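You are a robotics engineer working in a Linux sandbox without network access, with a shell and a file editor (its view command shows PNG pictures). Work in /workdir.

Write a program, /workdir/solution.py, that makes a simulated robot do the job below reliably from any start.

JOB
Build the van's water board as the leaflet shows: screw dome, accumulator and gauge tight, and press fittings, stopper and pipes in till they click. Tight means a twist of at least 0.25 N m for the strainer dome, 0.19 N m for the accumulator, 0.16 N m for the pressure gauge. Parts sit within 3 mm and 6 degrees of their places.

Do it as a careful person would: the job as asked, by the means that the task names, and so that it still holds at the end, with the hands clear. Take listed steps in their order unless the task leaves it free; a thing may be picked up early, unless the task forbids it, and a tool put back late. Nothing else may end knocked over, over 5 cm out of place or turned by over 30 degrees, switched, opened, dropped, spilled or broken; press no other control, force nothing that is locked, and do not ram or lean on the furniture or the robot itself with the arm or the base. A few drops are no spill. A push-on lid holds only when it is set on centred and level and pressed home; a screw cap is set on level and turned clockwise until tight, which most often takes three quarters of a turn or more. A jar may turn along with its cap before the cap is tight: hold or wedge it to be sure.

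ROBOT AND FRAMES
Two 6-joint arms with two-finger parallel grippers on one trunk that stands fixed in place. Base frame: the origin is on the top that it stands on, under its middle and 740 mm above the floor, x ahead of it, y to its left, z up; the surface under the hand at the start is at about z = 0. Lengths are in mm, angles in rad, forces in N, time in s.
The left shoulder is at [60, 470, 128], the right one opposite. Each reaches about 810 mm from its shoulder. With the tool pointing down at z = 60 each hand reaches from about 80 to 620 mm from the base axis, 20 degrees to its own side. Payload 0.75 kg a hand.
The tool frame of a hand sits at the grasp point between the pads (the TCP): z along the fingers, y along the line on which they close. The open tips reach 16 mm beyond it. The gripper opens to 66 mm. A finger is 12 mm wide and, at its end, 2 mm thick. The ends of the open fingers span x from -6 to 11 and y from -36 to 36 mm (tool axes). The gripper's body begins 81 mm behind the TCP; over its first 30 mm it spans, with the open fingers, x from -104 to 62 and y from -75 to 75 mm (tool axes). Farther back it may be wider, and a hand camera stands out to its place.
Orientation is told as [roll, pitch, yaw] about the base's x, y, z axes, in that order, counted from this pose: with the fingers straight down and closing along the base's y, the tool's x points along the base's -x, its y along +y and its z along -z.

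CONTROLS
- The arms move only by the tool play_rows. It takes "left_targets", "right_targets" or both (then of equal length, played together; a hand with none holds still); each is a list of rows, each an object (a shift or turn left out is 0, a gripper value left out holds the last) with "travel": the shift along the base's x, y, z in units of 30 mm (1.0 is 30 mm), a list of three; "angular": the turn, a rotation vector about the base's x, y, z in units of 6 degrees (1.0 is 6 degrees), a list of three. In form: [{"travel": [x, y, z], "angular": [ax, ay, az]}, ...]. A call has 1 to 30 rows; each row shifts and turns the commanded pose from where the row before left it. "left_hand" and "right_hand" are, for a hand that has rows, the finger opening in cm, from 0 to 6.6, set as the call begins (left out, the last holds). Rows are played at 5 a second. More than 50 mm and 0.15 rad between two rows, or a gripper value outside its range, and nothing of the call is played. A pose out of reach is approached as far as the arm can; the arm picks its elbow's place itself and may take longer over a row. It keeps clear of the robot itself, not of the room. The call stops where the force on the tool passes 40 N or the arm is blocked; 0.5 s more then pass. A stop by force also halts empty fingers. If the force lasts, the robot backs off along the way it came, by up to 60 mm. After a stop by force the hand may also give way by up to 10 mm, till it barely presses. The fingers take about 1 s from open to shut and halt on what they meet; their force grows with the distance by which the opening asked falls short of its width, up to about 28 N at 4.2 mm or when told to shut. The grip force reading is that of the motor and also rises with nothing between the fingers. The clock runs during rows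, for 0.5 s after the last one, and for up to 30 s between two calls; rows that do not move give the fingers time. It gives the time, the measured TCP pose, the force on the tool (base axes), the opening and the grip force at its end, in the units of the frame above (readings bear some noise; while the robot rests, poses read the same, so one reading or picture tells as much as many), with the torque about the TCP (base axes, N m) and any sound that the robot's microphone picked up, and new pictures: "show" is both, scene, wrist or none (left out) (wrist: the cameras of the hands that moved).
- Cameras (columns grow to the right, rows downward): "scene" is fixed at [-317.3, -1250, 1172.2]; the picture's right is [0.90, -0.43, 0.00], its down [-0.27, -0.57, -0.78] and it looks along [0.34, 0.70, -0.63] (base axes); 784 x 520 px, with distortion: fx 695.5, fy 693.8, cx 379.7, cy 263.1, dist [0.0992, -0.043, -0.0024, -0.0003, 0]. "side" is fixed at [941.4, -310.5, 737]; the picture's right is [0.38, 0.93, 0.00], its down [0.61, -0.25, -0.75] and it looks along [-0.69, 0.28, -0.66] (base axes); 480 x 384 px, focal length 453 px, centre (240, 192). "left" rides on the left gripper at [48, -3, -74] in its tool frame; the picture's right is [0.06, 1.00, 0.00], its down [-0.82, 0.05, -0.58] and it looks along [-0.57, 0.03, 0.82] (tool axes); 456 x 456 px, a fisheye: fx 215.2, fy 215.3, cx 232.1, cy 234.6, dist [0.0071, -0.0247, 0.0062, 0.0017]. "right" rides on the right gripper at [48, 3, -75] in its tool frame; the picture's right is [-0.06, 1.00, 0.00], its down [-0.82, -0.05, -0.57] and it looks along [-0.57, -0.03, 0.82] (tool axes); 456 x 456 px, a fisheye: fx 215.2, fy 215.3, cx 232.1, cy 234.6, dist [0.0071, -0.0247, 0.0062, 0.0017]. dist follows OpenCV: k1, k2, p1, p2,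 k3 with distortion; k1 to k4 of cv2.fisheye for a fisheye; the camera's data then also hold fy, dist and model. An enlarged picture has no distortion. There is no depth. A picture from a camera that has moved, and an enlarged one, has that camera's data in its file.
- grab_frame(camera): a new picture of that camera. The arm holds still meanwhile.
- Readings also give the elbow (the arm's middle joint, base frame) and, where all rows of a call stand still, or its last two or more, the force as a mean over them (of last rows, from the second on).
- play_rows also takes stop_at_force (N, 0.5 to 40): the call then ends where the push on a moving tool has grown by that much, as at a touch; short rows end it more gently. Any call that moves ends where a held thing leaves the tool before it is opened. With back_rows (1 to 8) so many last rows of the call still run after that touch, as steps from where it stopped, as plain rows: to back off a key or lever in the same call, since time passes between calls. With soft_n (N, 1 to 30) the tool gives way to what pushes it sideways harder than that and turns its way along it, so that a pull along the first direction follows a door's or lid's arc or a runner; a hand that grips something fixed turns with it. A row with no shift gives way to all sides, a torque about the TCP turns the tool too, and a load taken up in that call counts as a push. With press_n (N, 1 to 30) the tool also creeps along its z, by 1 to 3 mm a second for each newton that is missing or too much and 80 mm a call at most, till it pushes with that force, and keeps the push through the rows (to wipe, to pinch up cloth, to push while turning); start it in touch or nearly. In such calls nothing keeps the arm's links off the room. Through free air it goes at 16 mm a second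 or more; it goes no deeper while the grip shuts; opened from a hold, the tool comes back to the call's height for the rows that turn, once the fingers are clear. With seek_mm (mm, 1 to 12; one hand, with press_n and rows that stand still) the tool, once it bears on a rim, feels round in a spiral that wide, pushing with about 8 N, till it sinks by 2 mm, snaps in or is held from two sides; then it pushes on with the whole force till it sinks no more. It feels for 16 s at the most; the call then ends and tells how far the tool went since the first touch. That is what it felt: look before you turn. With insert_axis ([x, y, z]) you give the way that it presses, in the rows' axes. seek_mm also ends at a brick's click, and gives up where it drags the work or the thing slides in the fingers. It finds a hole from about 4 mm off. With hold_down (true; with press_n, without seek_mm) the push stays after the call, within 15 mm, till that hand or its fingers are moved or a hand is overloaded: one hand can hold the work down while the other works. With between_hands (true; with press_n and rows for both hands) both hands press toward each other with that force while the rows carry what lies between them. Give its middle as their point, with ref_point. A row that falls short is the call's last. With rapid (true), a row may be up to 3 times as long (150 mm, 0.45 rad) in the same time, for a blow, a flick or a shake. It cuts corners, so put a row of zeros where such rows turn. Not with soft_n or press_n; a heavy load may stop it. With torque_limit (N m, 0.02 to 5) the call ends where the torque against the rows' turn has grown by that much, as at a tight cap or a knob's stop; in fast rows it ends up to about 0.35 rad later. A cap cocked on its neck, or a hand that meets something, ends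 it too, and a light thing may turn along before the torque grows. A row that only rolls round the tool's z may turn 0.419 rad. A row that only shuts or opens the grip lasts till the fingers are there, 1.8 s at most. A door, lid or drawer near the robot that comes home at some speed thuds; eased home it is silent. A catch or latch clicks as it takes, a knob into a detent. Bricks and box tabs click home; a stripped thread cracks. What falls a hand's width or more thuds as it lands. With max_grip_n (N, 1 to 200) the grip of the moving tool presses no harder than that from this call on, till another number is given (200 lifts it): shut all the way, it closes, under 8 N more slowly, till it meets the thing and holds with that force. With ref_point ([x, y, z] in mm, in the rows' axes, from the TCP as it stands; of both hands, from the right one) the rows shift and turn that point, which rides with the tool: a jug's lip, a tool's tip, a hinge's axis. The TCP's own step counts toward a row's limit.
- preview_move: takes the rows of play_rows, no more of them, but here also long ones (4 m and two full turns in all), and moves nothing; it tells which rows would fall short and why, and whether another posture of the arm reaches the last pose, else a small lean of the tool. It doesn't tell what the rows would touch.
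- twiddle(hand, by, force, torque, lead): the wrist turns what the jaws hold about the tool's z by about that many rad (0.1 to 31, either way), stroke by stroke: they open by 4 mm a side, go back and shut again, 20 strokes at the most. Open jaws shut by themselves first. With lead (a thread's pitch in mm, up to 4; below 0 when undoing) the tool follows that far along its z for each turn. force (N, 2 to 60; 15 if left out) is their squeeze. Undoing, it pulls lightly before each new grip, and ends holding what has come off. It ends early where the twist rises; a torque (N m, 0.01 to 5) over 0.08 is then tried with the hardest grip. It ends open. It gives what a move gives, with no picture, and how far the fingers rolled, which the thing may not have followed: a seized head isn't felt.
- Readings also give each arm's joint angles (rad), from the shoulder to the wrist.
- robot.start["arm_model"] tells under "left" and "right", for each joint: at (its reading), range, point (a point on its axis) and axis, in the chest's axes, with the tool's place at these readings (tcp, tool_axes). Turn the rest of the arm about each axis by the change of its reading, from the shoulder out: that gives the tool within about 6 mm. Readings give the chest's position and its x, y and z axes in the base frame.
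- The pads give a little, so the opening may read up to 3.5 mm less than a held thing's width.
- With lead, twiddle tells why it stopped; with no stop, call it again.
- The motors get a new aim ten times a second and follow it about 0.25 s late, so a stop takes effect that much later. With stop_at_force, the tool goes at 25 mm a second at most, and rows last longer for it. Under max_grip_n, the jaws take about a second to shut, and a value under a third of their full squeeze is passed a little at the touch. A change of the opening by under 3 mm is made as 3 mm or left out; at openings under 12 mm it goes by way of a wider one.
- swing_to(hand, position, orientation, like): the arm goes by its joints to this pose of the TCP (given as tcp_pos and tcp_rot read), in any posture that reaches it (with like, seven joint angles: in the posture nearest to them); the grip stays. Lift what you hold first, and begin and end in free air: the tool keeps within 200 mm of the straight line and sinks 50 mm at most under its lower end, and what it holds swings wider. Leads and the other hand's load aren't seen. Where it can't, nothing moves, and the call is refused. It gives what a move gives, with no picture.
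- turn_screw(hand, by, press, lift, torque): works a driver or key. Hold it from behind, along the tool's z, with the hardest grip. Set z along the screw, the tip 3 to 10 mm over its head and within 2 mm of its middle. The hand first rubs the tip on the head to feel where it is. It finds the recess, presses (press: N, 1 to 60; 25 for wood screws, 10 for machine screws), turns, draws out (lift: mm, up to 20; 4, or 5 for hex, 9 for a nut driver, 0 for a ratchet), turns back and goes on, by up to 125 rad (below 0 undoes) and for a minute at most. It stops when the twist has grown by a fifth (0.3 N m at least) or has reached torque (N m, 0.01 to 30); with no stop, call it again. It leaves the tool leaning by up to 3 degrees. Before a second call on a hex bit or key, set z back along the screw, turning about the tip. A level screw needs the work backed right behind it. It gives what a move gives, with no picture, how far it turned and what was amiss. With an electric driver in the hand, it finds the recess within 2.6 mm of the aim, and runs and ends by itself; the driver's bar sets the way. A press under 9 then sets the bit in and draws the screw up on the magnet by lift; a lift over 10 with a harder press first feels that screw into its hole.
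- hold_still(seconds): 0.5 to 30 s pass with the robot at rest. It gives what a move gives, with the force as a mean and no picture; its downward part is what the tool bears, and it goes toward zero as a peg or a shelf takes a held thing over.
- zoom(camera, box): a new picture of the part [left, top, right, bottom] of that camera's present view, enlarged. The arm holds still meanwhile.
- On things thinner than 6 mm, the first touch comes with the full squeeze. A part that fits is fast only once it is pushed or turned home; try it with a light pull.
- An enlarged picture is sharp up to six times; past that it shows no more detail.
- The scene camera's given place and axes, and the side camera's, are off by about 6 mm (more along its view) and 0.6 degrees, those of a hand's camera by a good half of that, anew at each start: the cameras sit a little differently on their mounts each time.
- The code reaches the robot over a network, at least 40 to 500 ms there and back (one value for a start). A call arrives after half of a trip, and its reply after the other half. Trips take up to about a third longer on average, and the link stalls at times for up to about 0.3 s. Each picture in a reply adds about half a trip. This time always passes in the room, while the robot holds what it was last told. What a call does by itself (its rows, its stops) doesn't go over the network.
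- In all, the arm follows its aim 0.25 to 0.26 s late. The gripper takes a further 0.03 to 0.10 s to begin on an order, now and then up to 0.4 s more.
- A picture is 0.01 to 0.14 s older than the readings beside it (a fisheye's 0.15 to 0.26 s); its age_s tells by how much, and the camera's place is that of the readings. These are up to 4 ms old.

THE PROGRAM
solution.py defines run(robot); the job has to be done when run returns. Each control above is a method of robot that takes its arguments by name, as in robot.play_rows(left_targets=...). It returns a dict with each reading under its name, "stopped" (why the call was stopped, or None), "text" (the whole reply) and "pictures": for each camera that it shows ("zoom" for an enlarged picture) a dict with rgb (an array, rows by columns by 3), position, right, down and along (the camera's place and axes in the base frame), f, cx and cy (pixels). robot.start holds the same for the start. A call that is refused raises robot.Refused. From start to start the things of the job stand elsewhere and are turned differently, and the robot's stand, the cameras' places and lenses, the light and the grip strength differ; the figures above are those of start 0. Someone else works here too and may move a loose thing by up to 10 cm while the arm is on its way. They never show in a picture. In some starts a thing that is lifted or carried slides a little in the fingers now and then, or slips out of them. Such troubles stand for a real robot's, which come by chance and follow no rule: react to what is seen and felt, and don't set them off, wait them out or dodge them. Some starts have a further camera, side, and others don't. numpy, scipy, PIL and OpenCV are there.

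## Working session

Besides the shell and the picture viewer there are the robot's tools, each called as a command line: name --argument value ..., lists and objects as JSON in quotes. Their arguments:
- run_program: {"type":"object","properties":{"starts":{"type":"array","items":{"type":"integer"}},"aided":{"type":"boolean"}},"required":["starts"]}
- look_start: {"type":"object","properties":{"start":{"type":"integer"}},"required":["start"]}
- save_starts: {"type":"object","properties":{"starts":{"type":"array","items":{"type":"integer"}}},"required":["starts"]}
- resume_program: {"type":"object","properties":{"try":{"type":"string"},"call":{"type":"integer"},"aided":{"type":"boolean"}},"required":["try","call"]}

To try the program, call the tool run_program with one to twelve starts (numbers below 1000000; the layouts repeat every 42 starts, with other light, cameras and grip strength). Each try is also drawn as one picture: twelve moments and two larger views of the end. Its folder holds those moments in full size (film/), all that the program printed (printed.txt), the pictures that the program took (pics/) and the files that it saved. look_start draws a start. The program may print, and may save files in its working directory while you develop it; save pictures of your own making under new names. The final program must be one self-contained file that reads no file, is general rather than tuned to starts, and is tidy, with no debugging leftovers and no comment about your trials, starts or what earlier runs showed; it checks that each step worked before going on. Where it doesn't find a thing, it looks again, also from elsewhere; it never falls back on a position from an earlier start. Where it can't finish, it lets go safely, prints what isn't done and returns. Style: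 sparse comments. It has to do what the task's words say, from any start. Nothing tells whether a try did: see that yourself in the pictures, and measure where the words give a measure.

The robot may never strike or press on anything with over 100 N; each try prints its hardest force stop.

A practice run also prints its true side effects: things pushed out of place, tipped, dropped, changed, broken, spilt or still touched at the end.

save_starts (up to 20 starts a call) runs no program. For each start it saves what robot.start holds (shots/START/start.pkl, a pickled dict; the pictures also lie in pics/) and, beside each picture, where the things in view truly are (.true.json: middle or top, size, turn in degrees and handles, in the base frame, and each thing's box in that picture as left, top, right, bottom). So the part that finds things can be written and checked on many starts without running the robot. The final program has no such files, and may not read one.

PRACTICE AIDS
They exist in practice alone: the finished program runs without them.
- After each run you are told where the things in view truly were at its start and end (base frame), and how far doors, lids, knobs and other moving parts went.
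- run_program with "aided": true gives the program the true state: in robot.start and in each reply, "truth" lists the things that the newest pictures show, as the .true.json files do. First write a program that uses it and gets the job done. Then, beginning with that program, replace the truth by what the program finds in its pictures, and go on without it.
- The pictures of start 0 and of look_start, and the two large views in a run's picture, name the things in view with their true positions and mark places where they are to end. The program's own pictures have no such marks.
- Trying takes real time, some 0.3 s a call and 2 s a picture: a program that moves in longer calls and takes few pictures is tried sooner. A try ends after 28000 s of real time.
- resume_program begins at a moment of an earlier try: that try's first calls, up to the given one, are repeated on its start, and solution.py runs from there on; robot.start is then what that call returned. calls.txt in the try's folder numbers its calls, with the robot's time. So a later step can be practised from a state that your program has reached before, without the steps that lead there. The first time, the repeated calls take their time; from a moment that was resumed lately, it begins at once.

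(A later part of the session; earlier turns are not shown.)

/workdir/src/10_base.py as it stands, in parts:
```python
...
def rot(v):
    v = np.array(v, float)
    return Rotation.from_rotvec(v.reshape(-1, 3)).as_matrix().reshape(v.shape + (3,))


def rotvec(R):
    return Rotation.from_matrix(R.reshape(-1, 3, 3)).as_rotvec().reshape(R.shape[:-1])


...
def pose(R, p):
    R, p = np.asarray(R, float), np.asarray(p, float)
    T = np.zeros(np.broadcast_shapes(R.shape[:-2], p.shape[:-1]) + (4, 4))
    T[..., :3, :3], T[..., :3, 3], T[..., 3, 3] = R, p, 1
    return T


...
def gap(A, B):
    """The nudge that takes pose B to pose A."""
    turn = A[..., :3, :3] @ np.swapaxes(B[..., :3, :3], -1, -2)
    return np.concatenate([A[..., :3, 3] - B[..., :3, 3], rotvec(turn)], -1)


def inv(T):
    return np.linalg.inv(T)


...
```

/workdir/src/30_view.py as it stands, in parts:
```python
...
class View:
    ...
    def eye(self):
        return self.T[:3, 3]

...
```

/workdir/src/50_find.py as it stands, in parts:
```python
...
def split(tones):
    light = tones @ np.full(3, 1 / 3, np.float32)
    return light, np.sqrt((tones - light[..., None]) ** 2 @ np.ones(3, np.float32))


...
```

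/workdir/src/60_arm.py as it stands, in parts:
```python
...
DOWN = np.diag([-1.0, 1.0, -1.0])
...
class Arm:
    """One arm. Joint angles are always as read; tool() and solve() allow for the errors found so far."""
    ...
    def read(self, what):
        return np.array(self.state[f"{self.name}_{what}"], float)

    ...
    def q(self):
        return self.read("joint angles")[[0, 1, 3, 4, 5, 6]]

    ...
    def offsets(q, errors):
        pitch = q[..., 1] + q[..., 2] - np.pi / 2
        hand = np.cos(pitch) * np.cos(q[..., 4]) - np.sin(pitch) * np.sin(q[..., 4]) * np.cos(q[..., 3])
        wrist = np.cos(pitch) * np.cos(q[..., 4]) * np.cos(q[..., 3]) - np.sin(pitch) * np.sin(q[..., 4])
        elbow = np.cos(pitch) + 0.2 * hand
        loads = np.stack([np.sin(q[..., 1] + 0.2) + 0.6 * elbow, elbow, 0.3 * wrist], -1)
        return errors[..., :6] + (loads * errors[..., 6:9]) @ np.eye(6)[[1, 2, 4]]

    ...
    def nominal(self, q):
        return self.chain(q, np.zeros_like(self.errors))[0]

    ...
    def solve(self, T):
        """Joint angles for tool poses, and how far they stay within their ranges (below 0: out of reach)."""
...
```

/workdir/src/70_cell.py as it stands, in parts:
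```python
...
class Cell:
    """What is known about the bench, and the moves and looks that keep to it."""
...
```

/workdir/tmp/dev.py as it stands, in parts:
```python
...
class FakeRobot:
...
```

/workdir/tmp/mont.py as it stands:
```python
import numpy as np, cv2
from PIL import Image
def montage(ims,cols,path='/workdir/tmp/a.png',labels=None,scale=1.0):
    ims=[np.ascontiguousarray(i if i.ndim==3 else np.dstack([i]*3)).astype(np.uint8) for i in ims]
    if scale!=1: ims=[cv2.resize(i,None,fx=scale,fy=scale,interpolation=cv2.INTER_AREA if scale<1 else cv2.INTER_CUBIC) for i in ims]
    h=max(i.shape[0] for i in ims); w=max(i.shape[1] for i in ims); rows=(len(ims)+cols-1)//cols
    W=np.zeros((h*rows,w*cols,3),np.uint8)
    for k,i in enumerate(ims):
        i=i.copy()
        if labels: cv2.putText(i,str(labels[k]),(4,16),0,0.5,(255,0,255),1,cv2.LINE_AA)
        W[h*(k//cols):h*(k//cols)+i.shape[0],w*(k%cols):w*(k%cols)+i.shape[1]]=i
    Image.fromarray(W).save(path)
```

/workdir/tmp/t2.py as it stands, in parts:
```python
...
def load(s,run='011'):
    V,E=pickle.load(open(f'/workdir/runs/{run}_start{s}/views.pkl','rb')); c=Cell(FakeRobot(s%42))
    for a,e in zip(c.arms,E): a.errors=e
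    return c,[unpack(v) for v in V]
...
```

run_program --starts '[0,17,19,39]'

```text
start 0: the program ran to its end; ended at 502 s after 370 calls; force stops 0; side effects: none; picture: runs/013_start0/film.png
truly, at the start (base frame, mm): dome seal middle [325.0, 230.0, 19.0], turned -90.0 degrees; strainer screen middle [199.0, -32.0, 31.0], turned 141.0 degrees; strainer dome middle [327.0, 314.0, 34.0], turned -34.0 degrees; accumulator middle [241.0, 249.0, 36.0], turned -14.0 degrees; pressure gauge middle [336.0, 420.0, 23.0], turned -108.0 degrees; check fitting middle [441.0, -384.0, 21.0], turned -84.0 degrees; pipe tail middle [380.0, -320.0, 49.0], turned -90.0 degrees; check fitting middle [331.0, -408.0, 21.0], turned -161.0 degrees; pipe tail middle [380.0, -390.0, 49.0], turned -90.0 degrees; check fitting middle [304.0, -247.0, 21.0], turned 148.0 degrees; pipe tail middle [380.0, -250.0, 49.0], turned -90.0 degrees; port stopper middle [180.0, -413.0, 13.0], turned 103.0 degrees; manifold plate middle [340.0, -20.0, 36.0], turned -90.0 degrees; water kit board middle [330.0, -20.0, 15.0], turned -90.0 degrees; water board leaflet middle [607.0, 32.0, 133.0], turned -89.0 degrees
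truly, at the end (base frame, mm): dome seal middle [325.0, 230.0, 19.0], turned -90.0 degrees; strainer screen middle [199.0, -32.0, 31.0], turned 141.0 degrees; strainer dome middle [327.0, 314.0, 34.0], turned -34.0 degrees; accumulator middle [241.0, 249.0, 36.0], turned -14.0 degrees; pressure gauge middle [336.0, 420.0, 23.0], turned -108.0 degrees; check fitting middle [441.0, -384.0, 21.0], turned -84.0 degrees; pipe tail middle [380.0, -320.0, 49.0], turned -90.0 degrees; check fitting middle [331.0, -408.0, 21.0], turned -161.0 degrees; pipe tail middle [380.0, -390.0, 49.0], turned -90.0 degrees; check fitting middle [304.0, -247.0, 21.0], turned 148.0 degrees; pipe tail middle [380.0, -250.0, 49.0], turned -90.0 degrees; port stopper middle [180.0, -413.0, 13.0], turned 103.0 degrees; orange t-shirt middle [398.0, -757.0, 32.0], its own corners (two of the hem, then the upper outer ends) [[337.0, -761.0, 2.0], [390.0, -755.0, 1.0], [431.0, -858.0, 1.0], [347.0, -682.0, 1.0]], the middle of its top edge [481.0, -766.0, 3.0], 18% lying open

start 17: the program ran to its end; ended at 559 s after 370 calls; force stops 0; side effects: none; picture: runs/013_start17/film.png
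truly, at the start (base frame, mm): dome seal middle [325.0, 280.0, 19.0], turned -90.0 degrees; strainer screen middle [208.0, 313.0, 31.0], turned 6.0 degrees; strainer dome middle [222.0, 418.0, 34.0], turned 35.0 degrees; accumulator middle [65.0, 119.0, 28.0], turned -20.0 degrees; pressure gauge middle [360.0, 393.0, 32.0], turned 93.0 degrees; check fitting middle [204.0, -235.0, 21.0], turned 107.0 degrees; pipe tail middle [380.0, -270.0, 49.0], turned -90.0 degrees; check fitting middle [200.0, -178.0, 21.0], turned -174.0 degrees; pipe tail middle [380.0, -340.0, 49.0], turned -90.0 degrees; check fitting middle [221.0, -103.0, 21.0], turned -45.0 degrees; pipe tail middle [380.0, -200.0, 49.0], turned -90.0 degrees; port stopper middle [289.0, -407.0, 14.0], turned -53.0 degrees; manifold plate middle [340.0, 30.0, 36.0], turned -90.0 degrees; water kit board middle [330.0, 30.0, 15.0], turned -90.0 degrees; water board leaflet middle [590.0, 97.0, 133.0], turned -92.0 degrees
truly, at the end (base frame, mm): dome seal middle [325.0, 280.0, 19.0], turned -90.0 degrees; strainer screen middle [208.0, 313.0, 31.0], turned 6.0 degrees; strainer dome middle [222.0, 418.0, 34.0], turned 35.0 degrees; accumulator middle [65.0, 119.0, 28.0], turned -20.0 degrees; pressure gauge middle [360.0, 393.0, 32.0], turned 93.0 degrees; check fitting middle [204.0, -235.0, 21.0], turned 107.0 degrees; pipe tail middle [380.0, -270.0, 49.0], turned -90.0 degrees; check fitting middle [200.0, -178.0, 21.0], turned -174.0 degrees; pipe tail middle [380.0, -340.0, 49.0], turned -90.0 degrees; check fitting middle [221.0, -103.0, 21.0], turned -45.0 degrees; pipe tail middle [380.0, -200.0, 49.0], turned -90.0 degrees; port stopper middle [289.0, -407.0, 14.0], turned -53.0 degrees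; orange t-shirt middle [398.0, -707.0, 32.0], its own corners (two of the hem, then the upper outer ends) [[337.0, -711.0, 2.0], [390.0, -705.0, 1.0], [431.0, -808.0, 1.0], [347.0, -632.0, 1.0]], the middle of its top edge [481.0, -716.0, 3.0], 18% lying open

start 19: the program ran to its end; ended at 509 s after 370 calls; force stops 0; side effects: none; picture: runs/013_start19/film.png
truly, at the start (base frame, mm): dome seal middle [325.0, 230.0, 19.0], turned -90.0 degrees; strainer screen middle [218.0, -50.0, 31.0], turned 84.0 degrees; strainer dome middle [236.0, 286.0, 34.0], turned -91.0 degrees; accumulator middle [599.0, 390.0, 27.0], turned -166.0 degrees; pressure gauge middle [220.0, 371.0, 32.0], turned -130.0 degrees; check fitting middle [480.0, -268.0, 17.0], turned 36.0 degrees; pipe tail middle [380.0, -320.0, 49.0], turned -90.0 degrees; check fitting middle [130.0, -310.0, 12.0], turned 4.0 degrees; pipe tail middle [380.0, -390.0, 49.0], turned -90.0 degrees; check fitting middle [447.0, -435.0, 21.0], turned 162.0 degrees; pipe tail middle [380.0, -250.0, 49.0], turned -90.0 degrees; port stopper middle [339.0, -301.0, 20.0], turned -145.0 degrees; manifold plate middle [340.0, -20.0, 36.0], turned -90.0 degrees; water kit board middle [330.0, -20.0, 15.0], turned -90.0 degrees; water board leaflet middle [588.0, -13.0, 133.0], turned -89.0 degrees
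truly, at the end (base frame, mm): dome seal middle [325.0, 230.0, 19.0], turned -90.0 degrees; strainer screen middle [218.0, -50.0, 31.0], turned 84.0 degrees; strainer dome middle [236.0, 286.0, 34.0], turned -91.0 degrees; accumulator middle [599.0, 390.0, 27.0], turned -166.0 degrees; pressure gauge middle [220.0, 371.0, 32.0], turned -130.0 degrees; check fitting middle [480.0, -268.0, 17.0], turned 36.0 degrees; pipe tail middle [380.0, -320.0, 49.0], turned -90.0 degrees; check fitting middle [130.0, -310.0, 12.0], turned 4.0 degrees; pipe tail middle [380.0, -390.0, 49.0], turned -90.0 degrees; check fitting middle [447.0, -435.0, 21.0], turned 162.0 degrees; pipe tail middle [380.0, -250.0, 49.0], turned -90.0 degrees; port stopper middle [339.0, -301.0, 20.0], turned -145.0 degrees; orange t-shirt middle [398.0, -757.0, 32.0], its own corners (two of the hem, then the upper outer ends) [[337.0, -761.0, 2.0], [390.0, -755.0, 1.0], [431.0, -858.0, 1.0], [347.0, -682.0, 1.0]], the middle of its top edge [481.0, -766.0, 3.0], 18% lying open

start 39: the program ran to its end; ended at 496 s after 370 calls; force stops 0; side effects: none; picture: runs/013_start39/film.png
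truly, at the start (base frame, mm): dome seal middle [325.0, 230.0, 19.0], turned -90.0 degrees; strainer screen middle [260.0, 191.0, 31.0], turned -147.0 degrees; strainer dome middle [343.0, 402.0, 34.0], turned -163.0 degrees; accumulator middle [252.0, 422.0, 34.0], turned 34.0 degrees; pressure gauge middle [497.0, 340.0, 16.0], turned 98.0 degrees; check fitting middle [495.0, -277.0, 13.0], turned -129.0 degrees; pipe tail middle [380.0, -320.0, 49.0], turned -90.0 degrees; check fitting middle [449.0, -496.0, 12.0], turned 139.0 degrees; pipe tail middle [380.0, -390.0, 49.0], turned -90.0 degrees; check fitting middle [359.0, -426.0, 21.0], turned 72.0 degrees; pipe tail middle [380.0, -250.0, 49.0], turned -90.0 degrees; port stopper middle [496.0, -407.0, 18.0], turned 20.0 degrees; manifold plate middle [340.0, -20.0, 36.0], turned -90.0 degrees; water kit board middle [330.0, -20.0, 15.0], turned -90.0 degrees; water board leaflet middle [597.0, -22.0, 133.0], turned -90.0 degrees
truly, at the end (base frame, mm): dome seal middle [325.0, 230.0, 19.0], turned -90.0 degrees; strainer screen middle [260.0, 191.0, 31.0], turned -147.0 degrees; strainer dome middle [343.0, 402.0, 34.0], turned -163.0 degrees; accumulator middle [252.0, 422.0, 34.0], turned 34.0 degrees; pressure gauge middle [497.0, 340.0, 16.0], turned 98.0 degrees; check fitting middle [495.0, -277.0, 13.0], turned -129.0 degrees; pipe tail middle [380.0, -320.0, 49.0], turned -90.0 degrees; check fitting middle [449.0, -496.0, 12.0], turned 139.0 degrees; pipe tail middle [380.0, -390.0, 49.0], turned -90.0 degrees; check fitting middle [359.0, -426.0, 21.0], turned 72.0 degrees; pipe tail middle [380.0, -250.0, 49.0], turned -90.0 degrees; port stopper middle [496.0, -407.0, 18.0], turned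 20.0 degrees; orange t-shirt middle [398.0, -757.0, 32.0], its own corners (two of the hem, then the upper outer ends) [[337.0, -761.0, 2.0], [390.0, -755.0, 1.0], [431.0, -858.0, 1.0], [347.0, -682.0, 1.0]], the middle of its top edge [481.0, -766.0, 3.0], 18% lying open
```

```bash
cd /workdir; python -c "import matplotlib" ; cat > tmp/t7.py <<'EOF'
exec(open('/workdir/tmp/dev.py').read())
im=np.full((4*2*130,6*200,3),255,np.uint8)
for r,s in enumerate((0,17,19,39)):
    L=pickle.load(open(f'runs/013_start{s}/id.pkl','rb'))
    if s==0: print(L[5][-1]); print(L[0][3]-L[0][4])
    for k,n in enumerate(('left','right')):
        for j in range(6):
            o=np.array([j*200+100,(2*r+k)*130+65]); cv2.line(im,o-[90,0],o+[90,0],(200,200,200)); cv2.line(im,o-[0,50],o+[0,50],(200,200,200))
            for tag,col in(('0',(255,0,0)),('1',(0,0,255))):
                D=[l for l in L if l[0]==n and l[1]=='loop'+tag]; c=np.array([l[3][j] for l in D]); q=np.array([l[4][j] for l in D])
                P=np.int32(o+np.c_[(c-c[0])*1700,-(c-q)*1500]); cv2.polylines(im,[P],False,col,1,cv2.LINE_AA)
from PIL import Image; Image.fromarray(im).save('tmp/a.png')
EOF
python tmp/t7.py
```

```text
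t: 21.5
left_tcp_pos: [292.5, 54.5, 229.9]
left_tcp_rot: [0.063, -0.278, -1.367]
left_wrist_force: [-3.3, 7.3, -2.6]
left_mean force: [-4.12, 7.47, -3.12]
left_torque: [0.02, 0.1, 0.11]
left_grip_width: 65.9
left_grasp_force: 0.0
left_joint angles: [1.051, 0.209, 0.0, 1.319, 0.026, 1.332, -0.311]
left_elbow: [119.9, 365.0, 408.8]
right_tcp_pos: [367.0, -500.2, 333.4]
right_tcp_rot: [0.099, -0.164, -0.607]
right_wrist_force: [4.2, 0.6, 2.8]
right_mean force: [4.34, 0.23, 3.15]
right_torque: [-0.02, 0.01, -0.11]
right_grip_width: 65.9
right_grasp_force: 0.1
right_joint angles: [-0.103, -0.241, 0.0, 1.487, 0.009, 1.705, 0.497]
right_elbow: [46.1, -469.1, 433.9]
left joints allow a turn about the tool's z of: [2.618, -3.316]
chest position: [-0.1, 0.0, 128.1]
chest axes: [[1.0, 0.0, 0.0], [0.0, 1.0, 0.0], [0.0, 0.0, 1.0]]
[0. 0. 0. 0. 0. 0.]Traceback (most recent call last):
  File "<string>", line 1, in <module>
    import matplotlib
ModuleNotFoundError: No module named 'matplotlib'
```

View /workdir/tmp/a.png

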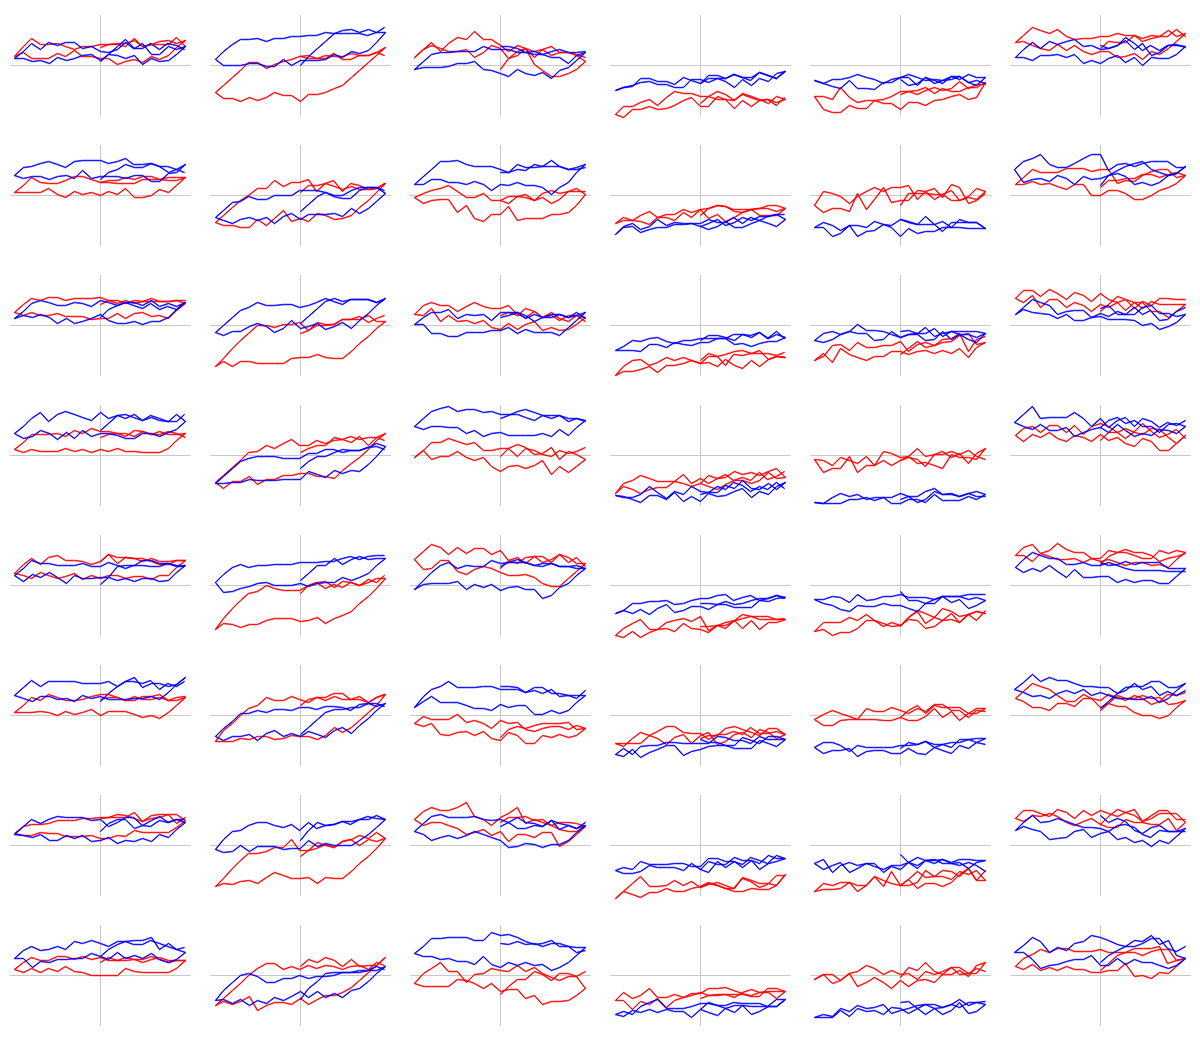

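```bash
cd /workdir; cat > tmp/t7.py <<'EOF'
exec(open('/workdir/tmp/dev.py').read())
np.set_printoptions(precision=2)
for s in (0,17):
  L=pickle.load(open(f'runs/013_start{s}/id.pkl','rb')); c=Cell(FakeRobot(s))
  for a in c.arms:
    D=[l for l in L if l[0]==a.name]; tag=np.array([l[1] for l in D]); cmd=np.array([l[3] for l in D]); q=np.array([l[4] for l in D]); P=np.array([l[7] for l in D])
    import re
    F=np.array([np.r_[eval(m.group(1)) if (m:=re.search(a.name+r'_mean force: (.*)',l[8])) else l[5],l[6]] for l in D])
    g=gap(P,a.nominal(q))*[1,1,1,1e3,1e3,1e3]; print(s,a.name,'pose-vs-q mean',g.mean(0),'sd',g.std(0))
    J=np.stack([gap(a.nominal(q+1e-4*np.eye(6)[j]),a.nominal(q))/1e-4 for j in range(6)],-1); Jm=J*np.r_[[1e-3]*3,1,1,1][:,None]
    tau=np.einsum('nij,ni->nj',Jm,F)
    for t in('0','1'):
        m=np.isin(tag,['loop'+t,'rand'+t]); lag=(cmd-q)[m]; out=[]
        for j in range(6):
            A=np.c_[lag[:,j],np.ones(m.sum()),q[m][:,1:3]]; k,*_=np.linalg.lstsq(A,tau[m][:,j],rcond=None); out.append((k[0],(A@k-tau[m][:,j]).std(),tau[m][:,j].min(),tau[m][:,j].max()))
        out=np.array(out); print('  kp',out[:,0],'res',out[:,1],'tau range',out[:,2],out[:,3])
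    if s==0 and a.name=='left':
        print(P[0][:3,3],a.read('tcp_rot'),tau[0])
        for i in np.flatnonzero(np.char.endswith(tag,'0'))[:40]: print(tag[i],((cmd-q)[i]*1e3).round(0),((q[i]-q[i-1])*1e3).round(0),tau[i])
EOF
python tmp/t7.py
```

```text
0 left pose-vs-q mean [ 0.06 -0.06  0.1  -0.51 -0.41  0.71] sd [0.28 0.23 0.3  1.07 1.04 1.  ]
  kp [ -40.54  -87.98 -169.92  -24.57  -31.22  -15.06] res [0.15 0.59 0.76 0.14 0.65 0.06] tau range [-0.42 -1.31 -2.82 -0.3  -2.13 -0.15] [0.55 1.87 2.78 0.27 1.88 0.14]
  kp [ -36.46  -81.94 -143.68  -55.31   -4.89  -14.46] res [0.1  0.36 0.45 0.16 0.36 0.05] tau range [-0.33 -0.85 -2.08 -0.29 -1.31 -0.14] [0.34 1.21 1.94 0.31 1.06 0.13]
[340.5  93.1 251.2] [ 0.02  0.01 -0.01] [ 0.01  0.03 -0.08 -0.06 -0.07  0.02]
go0 [ 11.   5.  -4. -26. -20.  11.] [1154.  448. -154.   16. -385. -808.] [-0.05  0.76  2.75  0.01  1.87  0.12]
wait0 [ 11.   5.  -4. -26. -20.  11.] [0. 0. 0. 0. 0. 0.] [-0.13  0.68  2.7   0.03  1.87  0.13]
wait0 [ 11.   5.  -3. -26. -20.  11.] [ 0.  0. -1.  0.  0.  0.] [-0.12  0.76  2.53  0.07  1.73  0.12]
wait0 [ 11.   5.  -3. -26. -20.  11.] [0. 0. 0. 0. 0. 0.] [-0.1   0.64  2.29  0.02  1.58  0.1 ]
loop0 [ 11.   5.  -3. -26. -20.  11.] [0. 0. 0. 0. 0. 0.] [-0.07  0.72  2.22  0.01  1.5   0.1 ]
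loop0 [ 13.   4.   4. -21. -18.  16.] [ 3.  6. -2.  0.  3.  0.] [-0.1   0.14  1.3  -0.13  1.05 -0.07]
loop0 [ 13.   4.   9. -18. -17.  15.] [5. 5. 0. 2. 4. 6.] [-0.07 -1.13 -0.81 -0.08 -0.1  -0.1 ]
loop0 [ 12.   6.  11. -20. -15.  15.] [6. 3. 3. 7. 3. 5.] [-0.32 -1.15 -1.   -0.24 -0.3  -0.12]
loop0 [ 17.   5.   5. -24. -19.  20.] [ 0.  6. 11.  9.  9.  0.] [-0.3  -0.8  -0.21 -0.25  0.17 -0.1 ]
loop0 [ 12.   5.  10. -19. -16.  16.] [10.  5.  0.  0.  2.  9.] [-0.27 -0.96 -0.61 -0.19  0.03 -0.1 ]
loop0 [ 13.   7.   6. -21. -18.  18.] [4. 3. 9. 7. 7. 3.] [-0.3  -1.14 -0.59 -0.24  0.   -0.07]
loop0 [ 15.   6.   8. -23. -18.  19.] [3. 6. 3. 7. 5. 4.] [-0.15 -1.05 -0.97 -0.17 -0.23 -0.12]
loop0 [ 16.   6.   8. -26. -15.  23.] [4. 5. 5. 8. 2. 1.] [-0.08 -1.13 -0.9  -0.1  -0.2  -0.11]
loop0 [ 14.   8.   6. -21. -15.  19.] [7. 3. 7. 0. 5. 9.] [-0.36 -1.06 -0.89 -0.26 -0.21 -0.14]
loop0 [ 16.  11.   2. -23. -12.  21.] [3. 2. 9. 7. 2. 3.] [-0.19 -1.14 -0.98 -0.16 -0.19 -0.12]
loop0 [ 11.   6.  -3. -25. -22.  16.] [ 0.  0.  0. -3.  5.  0.] [-0.02  0.43  2.02 -0.04  1.31 -0.05]
loop0 [  6.   1.  -6. -23. -23.  11.] [ 0.  0. -2. -7. -4.  0.] [0.19 0.99 1.86 0.09 1.04 0.04]
loop0 [  3.  -4.  -8. -24. -20.   7.] [-2.  0. -3. -4. -8. -1.] [0.17 1.3  1.78 0.13 0.78 0.11]
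loop0 [  5.  -9.  -8. -28. -21.   9.] [-7.  0. -5. -1. -4. -7.] [0.39 1.36 1.35 0.21 0.43 0.11]
loop0 [  1. -14.  -4. -24. -23.   4.] [-1.  0. -9. -9. -3.  0.] [0.31 1.53 1.23 0.21 0.3  0.09]
loop0 [  3. -16.   0. -29. -24.   8.] [-7. -3. -9.  0. -4. -9.] [ 0.19  1.57  0.86  0.17 -0.08  0.11]
loop0 [  2. -19.  11. -23. -27.   6.] [ -4.  -2. -16. -11.  -2.  -3.] [ 0.34  1.49  0.68  0.23 -0.12  0.11]
loop0 [  0. -20.   6. -21. -25.   5.] [-3. -4.  0. -7. -7. -4.] [ 0.11  1.44  0.37  0.19 -0.31  0.14]
loop0 [  4. -20.   4. -28. -25.   9.] [-9. -5. -3.  2. -5. -9.] [ 0.38  1.76  0.97  0.18 -0.01  0.07]
loop0 [  4. -25.  11. -28. -30.   9.] [ -5.   0. -12.  -5.   0.  -5.] [0.33 1.7  1.07 0.27 0.02 0.14]
loop0 [  5. -21.  13. -22. -26.   7.] [ -6.  -9.  -7. -11.  -9.  -3.] [ 0.32  1.27 -0.04  0.26 -0.56  0.1 ]
loop0 [  5. -21.   8. -24. -26.   9.] [-5. -5.  0. -3. -5. -7.] [ 0.16  1.47  0.59  0.19 -0.16  0.12]
loop0 [  9. -19.   5. -27. -24.  13.] [-9. -7. -2. -2. -7. -9.] [ 0.25  1.36  0.38  0.21 -0.32  0.12]
loop0 [  5. -22.  10. -29. -29.  10.] [ -1.  -2. -10.  -3.   0.  -2.] [ 0.29  1.68  1.03  0.21 -0.04  0.09]
loop0 [  7. -24.   9. -30. -29.  14.] [-7. -3. -4. -4. -5. -9.] [ 0.15  1.53  0.7   0.16 -0.07  0.09]
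loop0 [  4. -22.   9. -28. -27.  10.] [-2. -7. -5. -7. -7. -1.] [0.06 1.7  1.03 0.16 0.02 0.14]
loop0 [  4. -25.  11. -30. -32.  11.] [-5. -2. -7. -3.  0. -6.] [0.16 1.85 1.1  0.17 0.1  0.09]
loop0 [  4. -23.  13. -30. -32.  13.] [-5. -7. -7. -5. -5. -7.] [0.12 1.87 1.17 0.17 0.02 0.11]
loop0 [  8. -23.  10. -35. -30.  16.] [-9. -5. -2.  0. -7. -8.] [ 0.15  1.56  0.77  0.15 -0.07  0.11]
loop0 [  5. -19.   5. -33. -21.  15.] [ -2.  -9.   0.  -7. -14.  -4.] [ 0.4   1.16  0.12  0.26 -0.35  0.11]
loop0 [ 12. -14.  10. -28. -21.  20.] [-2.  0.  0.  0.  5.  0.] [ 0.39  0.64 -0.07  0.15 -0.31 -0.01]
loop0 [ 17.  -9.  15. -28. -23.  25.] [0. 0. 0. 5. 7. 0.] [-0.18 -0.11 -0.78 -0.21 -0.64 -0.13]
loop0 [ 13.  -4.   9. -25. -15.  23.] [ 9.  0. 11.  2. -3.  7.] [-0.32 -0.89 -1.8  -0.28 -0.97 -0.12]
loop0 [ 13.   1.  14. -23. -22.  21.] [ 5.  0.  0.  3. 12.  7.] [-0.35 -0.6  -0.19 -0.16  0.13 -0.09]
loop0 [ 14.   1.  18. -27. -25.  24.] [4. 5. 1. 9. 8. 2.] [-0.17 -0.84 -0.35 -0.14  0.03 -0.09]
0 right pose-vs-q mean [ 0.06  0.03  0.13  0.71 -0.45 -0.66] sd [0.26 0.21 0.32 1.01 1.   1.01]
  kp [ -42.48 -102.94 -131.96  -43.86  -63.43  -15.95] res [0.12 0.65 1.05 0.13 0.66 0.05] tau range [-0.38 -1.59 -2.84 -0.27 -2.12 -0.14] [0.4  2.14 3.02 0.26 2.04 0.17]
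  kp [ -36.51 -105.52 -153.91  -35.51  -37.99  -12.79] res [0.09 0.34 0.52 0.16 0.34 0.05] tau range [-0.32 -0.91 -2.2  -0.29 -1.22 -0.13] [0.29 1.29 2.54 0.3  1.34 0.13]
17 left pose-vs-q mean [ 0.05 -0.03  0.11 -0.53 -0.38  0.83] sd [0.26 0.22 0.32 1.13 1.28 0.94]
  kp [ -46.45  -90.8  -199.55  -39.46  -21.5   -11.  ] res [0.12 0.54 0.67 0.11 0.64 0.07] tau range [-0.47 -1.35 -2.69 -0.3  -2.13 -0.14] [0.43 1.96 2.81 0.29 1.82 0.13]
  kp [ -36.57  -94.93 -134.4   -63.25  -42.79  -12.05] res [0.09 0.29 0.41 0.16 0.26 0.05] tau range [-0.36 -0.84 -1.88 -0.37 -1.2  -0.11] [0.36 1.13 2.1  0.37 1.11 0.14]
17 right pose-vs-q mean [ 0.04  0.04  0.09  0.62 -0.29 -0.81] sd [0.27 0.24 0.32 1.08 1.02 1.01]
  kp [ -46.48 -105.05 -159.83  -32.42  -34.89   -9.77] res [0.11 0.54 0.78 0.13 0.6  0.06] tau range [-0.5  -1.43 -2.8  -0.28 -2.12 -0.12] [0.46 2.08 2.77 0.29 1.87 0.11]
  kp [ -39.24  -96.78 -163.19  -38.35  -24.48  -11.23] res [0.11 0.25 0.35 0.16 0.29 0.05] tau range [-0.4  -0.81 -2.01 -0.35 -1.13 -0.13] [0.44 1.22 2.17 0.31 1.16 0.11]
```

```bash
cd /workdir; cat > tmp/t7.py <<'EOF'
exec(open('/workdir/tmp/dev.py').read())
import re
np.set_printoptions(precision=1)
def load(s,k):
    L=pickle.load(open(f'runs/013_start{s}/id.pkl','rb')); a=Cell(FakeRobot(s)).arms[k]
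    D=[l for l in L if l[0]==a.name]; tag=np.array([l[1] for l in D]); cmd=np.array([l[3] for l in D]); q=np.array([l[4] for l in D]); P=np.array([l[7] for l in D])
    F=np.array([np.r_[eval(m.group(1)) if (m:=re.search(a.name+r'_mean force: (.*)',l[8])) else l[5],l[6]] for l in D])
    J=np.stack([gap(a.nominal(q+1e-4*np.eye(6)[j]),a.nominal(q))/1e-4 for j in range(6)],-1)
    return a,tag,cmd,q,P,F,J
if __name__=='__main__':
    a,tag,cmd,q,P,F,J=load(0,1); tau=np.einsum('nij,ni->nj',J[:,:3],F[:,:3])/1e3
    e=gap(a.nominal(cmd),P)*[1,1,1,1e3,1e3,1e3]; q2=load(19,1)[3]
    for i in np.flatnonzero(np.char.endswith(tag,'1'))[[*range(0,28),*range(55,81)]]: print(tag[i][0],e[i][:3],np.int32(e[i][3:].round()),np.int32(((q[i]-q[i-1])*1e3).round(0)),np.int32(((cmd-q)[i]*1e3).round(0)),F[i][:3])
EOF
python tmp/t7.py | sed -E 's/ +/ /g'
```

```text
g [-0.9 -2. -1.8] [-12 -20 6] [-436 -410 464 31 280 -794] [ 10 -13 17 -21 -16 4] [5. 4.7 2.6]
w [-0.8 -1.9 -1.7] [-12 -21 6] [0 0 0 0 0 0] [ 10 -13 17 -21 -16 4] [5. 4.6 2.5]
w [-0.5 -1.6 -1.8] [-12 -21 6] [0 0 0 0 1 0] [ 10 -13 17 -21 -17 4] [4.8 4.5 2.2]
w [-0.4 -1.5 -1.7] [-11 -22 6] [ 0 -2 2 0 0 0] [ 10 -11 15 -21 -17 4] [4.5 4.4 1.9]
l [-0.4 -1.6 -1.5] [-11 -22 6] [ 0 0 0 0 0 -2] [ 10 -11 15 -21 -17 6] [4.2 4. 2. ]
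l [-0.7 0.3 -3.1] [-13 -18 3] [ 0 0 5 3 7 -2] [ 15 -6 15 -19 -19 13] [3.6 2.7 2.4]
l [-1.6 1.1 -6. ] [-15 -8 2] [3 0 0 2 6 2] [ 17 -1 20 -16 -20 16] [ 2. -0.1 2.3]
l [-0.9 1.7 -5.9] [-18 -11 1] [2 2 7 9 5 2] [ 20 2 18 -20 -20 19] [ 1.1 -0. 2.9]
l [-1.1 1.4 -6. ] [-16 -12 -1] [7 7 5 3 5 3] [ 18 0 18 -18 -20 21] [ 1.1 -0.4 2.4]
l [-1.1 1.9 -6.2] [-11 -13 -3] [ 5 5 4 2 10 4] [ 18 0 19 -15 -25 22] [ 0.4 -0.8 1.8]
l [-1.7 1.7 -6.6] [-18 -7 5] [ 2 2 5 7 -1 10] [ 21 3 19 -17 -19 17] [ 1.7 -0.3 3.2]
l [-1.7 1.7 -6.8] [-16 -6 6] [7 3 5 2 5 7] [ 19 5 19 -14 -19 15] [ 1.7 -0.6 2.7]
l [-0.8 1.6 -6.8] [-15 -6 5] [9 5 7 5 5 7] [ 15 5 17 -14 -19 13] [ 1. -0.6 2.4]
l [-1.8 1.5 -6.5] [-15 -6 2] [3 5 4 4 5 4] [ 17 5 18 -13 -19 14] [ 1.2 -0. 2.7]
l [-2.2 1.9 -6.4] [-17 -11 4] [2 9 3 8 9 0] [ 20 1 20 -16 -23 19] [ 1. -0.4 2.5]
l [ 0.3 0.7 -3.5] [-12 -24 3] [ 0 0 0 0 -5 0] [ 15 -4 15 -21 -23 14] [2. 1.8 1.5]
l [ 0.9 1.1 -0.8] [ -5 -31 3] [-4 0 2 -7 -5 -4] [ 14 -9 8 -19 -23 13] [ 1.8 2. -0.3]
l [2.6 0.5 1.2] [ 1 -33 5] [ 0 -2 -2 -7 -6 0] [ 9 -12 5 -17 -22 8] [ 0.3 1.2 -2.6]
l [3.5 0.8 1.8] [ 1 -37 5] [-5 -8 0 -3 -5 -3] [ 9 -9 0 -19 -22 6] [-0.9 1.1 -3.5]
l [2.1 0.6 1.8] [ -2 -37 5] [ -9 0 -10 -2 -5 -7] [ 13 -14 5 -22 -22 8] [-0.9 0.1 -4.1]
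l [2.2 0.8 0.7] [ -2 -36 7] [-5 -7 -6 -5 -2 -4] [ 13 -12 6 -22 -25 7] [-0.2 1.2 -3.6]
l [2.2 1.3 1.9] [ 3 -37 -1] [ -3 -4 -5 -9 -5 -10] [ 11 -13 6 -18 -25 12] [-0.6 0.5 -3.2]
l [2. 0.5 1. ] [ -1 -36 0] [-6 -5 -7 -2 -4 -7] [ 12 -13 8 -21 -26 14] [-1.3 0.3 -4.3]
l [2.1 0.3 1.4] [ -2 -36 0] [-5 -5 -3 -3 -8 -4] [ 12 -13 6 -23 -23 13] [-0.1 1.1 -3.3]
l [2.4 0.7 2.4] [ 3 -42 1] [-5 -2 -6 -7 0 -3] [ 12 -16 7 -21 -28 11] [-0.8 0.8 -3.9]
l [1.9 0.7 2.2] [ 1 -34 3] [ -4 -9 -1 -7 -11 -4] [ 11 -12 3 -19 -22 10] [-0.5 0.3 -3.7]
l [0.8 0.9 2.3] [ -1 -35 4] [-10 -3 -9 -4 -7 -7] [ 16 -14 7 -20 -20 12] [-0.2 1. -3.3]
l [ 1.2 -0.3 3.1] [ 2 -40 4] [ 0 0 -7 -5 -1 0] [ 11 -19 9 -20 -24 7] [-0.8 0.6 -4. ]
r [2.5 1.7 0.5] [ 0 -32 9] [-51 2 -16 -37 2 -80] [ 12 -7 4 -17 -23 6] [-2.8 -0.7 -3.4]
r [2.2 0.1 3.3] [ -1 -38 -1] [-50 -49 -70 2 -42 -16] [ 11 -15 3 -20 -22 12] [-0.6 0.7 -3.6]
r [-1.1 0.7 -5.6] [-15 -14 9] [78 11 23 49 38 16] [ 19 -3 20 -19 -21 9] [ 1. -0. 2.9]
r [ 4.2 0.5 -1.3] [-10 -27 -11] [-68 47 -19 -18 -73 9] [ 10 0 2 -23 -24 20] [-5.5 -3.1 -3.7]
r [ 1.9 3.2 -0.8] [-12 -27 2] [ 44 2 -21 -83 51 5] [ 20 0 2 -23 -18 19] [-3.7 -3.7 -3.9]
r [ 0.2 -0.5 -6.3] [-17 -10 -7] [-28 3 19 71 36 54] [ 11 2 19 -17 -20 17] [1.1 0.8 2.5]
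r [-1.5 0.4 -2.4] [-10 -26 3] [ 51 -17 73 -57 -43 4] [ 19 -15 22 -22 -24 18] [6.2 3.4 2.7]
r [-0.3 1.3 -6.9] [-19 -15 12] [ 24 7 16 -23 -35 -41] [ 20 4 20 -23 -24 11] [1.1 0.2 3. ]
r [1.4 1.9 2.2] [ 4 -39 -5] [ 3 -49 -78 -12 -9 34] [ 17 -15 8 -22 -27 22] [ 0.2 -0.7 -3.6]
r [-0. -0.4 -1.1] [ -3 -24 -10] [-115 -37 -2 66 7 17] [ 10 -14 17 -17 -24 20] [3. 2. 0.7]
r [-1.2 1.4 -8.1] [-13 -4 12] [ 20 39 59 52 72 -89] [ 16 3 23 -13 -24 4] [1.1 0.2 2.5]
r [ 1.8 2.6 -1.4] [ -8 -32 1] [ 78 21 -35 -113 -98 70] [ 20 -3 8 -26 -25 20] [-4.3 -4.5 -3.9]
f [ 0.9 -0.4 4.1] [ 5 -34 0] [-61 -23 -5 75 28 -56] [ 7 -19 5 -15 -18 8] [-1.1 1.3 -4.4]
a [ 0.4 -0.1 3.1] [ 1 -36 2] [-5 0 -2 3 2 -4] [ 12 -19 7 -18 -20 12] [-0.4 0.8 -4.4]
f [-3. -0.7 -3.2] [-17 -19 -4] [ 15 -4 19 -29 24 25] [ 20 -14 25 -23 -17 23] [5.6 2.9 3.5]
a [-2.8 -0.5 -3. ] [-15 -20 -4] [0 0 2 0 0 0] [ 20 -14 23 -23 -17 23] [5.5 2.4 2.8]
f [ 1.1 3.5 -0.9] [ -6 -28 3] [ 39 21 -7 10 -12 30] [ 22 -2 5 -20 -23 20] [-4.7 -4.5 -4. ]
a [ 0.8 3.1 -1.1] [ -6 -28 3] [ 0 0 -2 0 0 0] [ 22 -2 7 -20 -23 20] [-4.3 -4.5 -3.7]
f [-0.7 -1.8 0. ] [ -8 -28 2] [-49 -8 -1 -3 7 -20] [ 11 -19 18 -21 -20 10] [ 2.3 3.1 -0.2]
a [-0.9 -0.9 -0.3] [ -6 -29 1] [-2 -2 0 0 2 -3] [ 13 -17 18 -21 -22 13] [ 2.2 2.7 -0.7]
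f [ 0.6 2.7 -1.6] [ -3 -22 12] [ 19 9 -7 7 12 -21] [ 16 -5 9 -14 -23 4] [-4.8 -4.2 -4.1]
a [ 0.5 2.6 -1.8] [ -3 -22 12] [ 0 0 0 0 0 -2] [ 16 -5 9 -14 -23 6] [-5. -3.5 -4.2]
f [-0.1 -0.8 -7.1] [-13 -12 -13] [ 0 17 35 33 -51 39] [ 9 -2 25 -17 -27 23] [0.5 1.3 3.7]
a [-0. -0.9 -6.7] [-13 -12 -13] [ 0 2 1 0 -2 0] [ 9 -4 24 -17 -25 23] [0.6 0.7 3.3]
f [ 0.3 2.9 -1.2] [ -7 -29 16] [ 35 -2 -5 -19 51 -4] [ 23 -5 8 -23 -22 7] [-4.9 -3.7 -4. ]
a [ 0.2 2.9 -1.5] [ -6 -27 16] [ 2 0 -2 -2 0 0] [ 21 -5 10 -21 -22 7] [-4. -3.3 -3.7]
```

```bash
cd /workdir; cat > tmp/t8.py <<'EOF'
exec(open('/workdir/tmp/t7.py').read().split("if __name__")[0])
def fuse(a,q,P,J):
    W=np.r_[[1/.1]*3,[1/.0008]*3]; A=np.concatenate([J*W[:,None],np.broadcast_to(np.eye(6)/.0006,J.shape)],1)
    b=np.c_[gap(P,a.nominal(q))*W,np.zeros((len(q),6))]; return q+np.einsum('nij,nj->ni',np.linalg.pinv(A),b)
def loads(q): return Arm.offsets(q,np.r_[np.zeros(6),1,1,1])
for s in (0,17,19,39):
  for k in (0,1):
    a,tag,cmd,q,P,F,J=load(s,k); q=fuse(a,q,P,J); C=a.nominal(cmd)
    m=np.flatnonzero([t[0] in'lrgp' for t in tag])
    def pred(x):
        c=a.solve(pose(C[:,:3,:3]@rot(x[3:6]/1e3),C[:,:3,3]+x[:3]))[0]+loads(q)*(x[12:15]/1e3@np.eye(6)[[1,2,4]]); b=x[6:12]/1e3+(np.abs(loads(q))-1)*np.eye(6)[1]*x[15]/1e3
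        return np.clip(np.roll(q,1,0),c-b,c+b)
    def res(x): return (gap(a.nominal(pred(x)),a.nominal(q))*[1,1,1,150,150,150])[m]
    r=least_squares(lambda x:np.r_[res(x).ravel(),x[12:]/3],np.r_[np.zeros(6),5,10,6,2,2,3,0,0,0,0]); x=r.x; R=res(x); t=np.array([u[0] for u in tag[m]])
    print(s,k,'off',x[:3],'rot',rotvec(C[0,:3,:3]@rot(x[3:6]/1e3)@DOWN)*1e3,'b',x[6:12],'sag',x[12:],'loop',R[t=='l'].std(0)[:3],'rand',R[t!='l'].std(0)[:3],(R[:,3:].std()/.15).round(1), P[0][:3,3]+x[:3])
EOF
python tmp/t8.py | sed -E 's/ +/ /g'
```

```text
0 0 off [-1.2 1.6 9.4] rot [-2. 2.5 -5.5] b [ 4.7 10.1 6.3 1.5 1.8 5.5] sag [15.7 8.8 1.9 4.9] loop [0.6 0.6 0.8] rand [0.7 0.7 0.9] 2.4 [339.3 94.7 260.6]
0 1 off [-0. -0.9 7.4] rot [-2.5 2.5 4.6] b [4.5 9.9 7.4 1.8 1.2 5.6] sag [17.7 8.3 3.1 6.9] loop [0.6 0.4 0.7] rand [0.5 0.6 1.1] 2.7 [ 310.4 -169.8 237. ]
17 0 off [-0.2 1.1 8. ] rot [-2. 0.5 -2.8] b [ 5.8 10.4 6.2 1.6 1.4 3.5] sag [17.3 9.5 0.5 6.9] loop [0.5 0.4 0.7] rand [0.6 0.6 0.6] 2.4 [318.4 155.4 288.2]
17 1 off [ 0.4 -0.6 10.1] rot [1.4 0.4 7.8] b [6.2 9.6 7.3 1.9 0.5 3.8] sag [17.4 9. 3.5 5.8] loop [0.4 0.5 0.6] rand [0.5 0.5 0.6] 2.6 [ 335.6 -107.1 238.5]
19 0 off [-0.6 0.9 9.6] rot [-0.1 -0.2 -7.4] b [5.7 9.7 8.1 1.9 1.7 4.4] sag [16.5 9.1 1.7 6.3] loop [0.5 0.4 0.6] rand [0.5 0.5 0.5] 2.5 [340.1 93.1 237.3]
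19 1 off [-0.6 -1.4 7.5] rot [-0.4 -1.5 5.8] b [ 5.2 10.7 5.9 2. 1.7 4. ] sag [18. 7.7 4.3 5.9] loop [0.5 0.5 0.7] rand [0.7 0.5 0.9] 2.5 [ 315.5 -158.9 277. ]
39 0 off [-0.2 1.2 10.1] rot [-2. 1.3 -6.2] b [6. 9.6 6.7 1.5 0.5 3.7] sag [17.3 8.4 2.6 6. ] loop [0.6 0.6 0.8] rand [0.4 0.7 0.7] 2.5 [339.4 98. 238.3]
39 1 off [ 0.1 -0.4 8.4] rot [ 2.4 -1.3 9.5] b [ 4.5 10.2 7.2 1.7 1.9 6.2] sag [17.9 9.5 4. 6.1] loop [0.6 0.6 0.7] rand [0.8 0.7 1. ] 2.6 [ 319.2 -149.7 237.9]
```

```bash
cd /workdir; cat >> tmp/t8.py <<'EOF'
    c=a.solve(pose(C[:,:3,:3]@rot(x[3:6]/1e3),C[:,:3,3]+x[:3]))[0]+loads(q)*(x[12:15]/1e3@np.eye(6)[[1,2,4]]); lag=c-q
    Jm=J*np.r_[[1e-3]*3,1,1,1][:,None]
    if k: continue
    for nm,M in (('pinv',np.linalg.pinv(np.swapaxes(Jm[:,:3],1,2))),('full',np.linalg.inv(np.swapaxes(Jm,1,2))[:,:3]),('Mfull',np.linalg.inv(np.swapaxes(Jm,1,2))[:,3:]),('Mpinv',np.linalg.pinv(np.swapaxes(Jm[:,3:],1,2)))):
        A=np.concatenate([-M*lag[:,None],M],2)[m].reshape(-1,12); y=(F[m][:,3:] if nm[0]=='M' else F[m][:,:3]).ravel(); K=np.linalg.lstsq(A,y,rcond=None)[0]; print('    ',nm,K[:6],(A@K-y).std().round(2),y.std().round(2))
EOF
python tmp/t8.py | sed -E 's/ +/ /g' | grep -v off
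```

```text
 pinv [ 58.7 124.3 161.3 87.6 150.9 -0. ] 1.33 2.42
 full [ 30.9 73.7 83.8 -73. -123.8 16.1] 1.22 2.42
 Mfull [-18.8 1.1 -6. 5.7 1.7 10.8] 0.06 0.08
 Mpinv [ 1.3 0.9 17.8 8.4 13.9 29.6] 0.06 0.08
 pinv [ 50. 134.7 164.8 91.9 155.8 0. ] 1.27 2.39
 full [ 36.9 85.3 97.8 -97.4 -119.2 7.7] 1.05 2.39
 Mfull [-12.3 0.3 -3.7 8.4 3.1 7. ] 0.06 0.07
 Mpinv [-4.4 -0.9 13.9 15.1 17.2 18.3] 0.06 0.07
 pinv [ 56.1 138.2 179.9 88.3 149.1 -0. ] 1.33 2.71
 full [ 39.9 86.4 97.9 -74.9 -106.9 13.9] 1.13 2.71
 Mfull [-17.4 -1.3 -7. 7.6 5.7 12.3] 0.07 0.09
 Mpinv [-1.1 -2.9 19.3 13.5 25.6 33. ] 0.06 0.09
 pinv [ 56.5 131.3 139.3 81. 206.4 0. ] 1.45 2.46
 full [ 38.9 90.7 86.7 -71.2 -136.7 8.2] 1.36 2.46
 Mfull [-11.9 -0.7 -6.8 5.2 -0.6 9.7] 0.06 0.07
 Mpinv [-4.7 -2.8 22. 8.8 2. 24.2] 0.06 0.07
```

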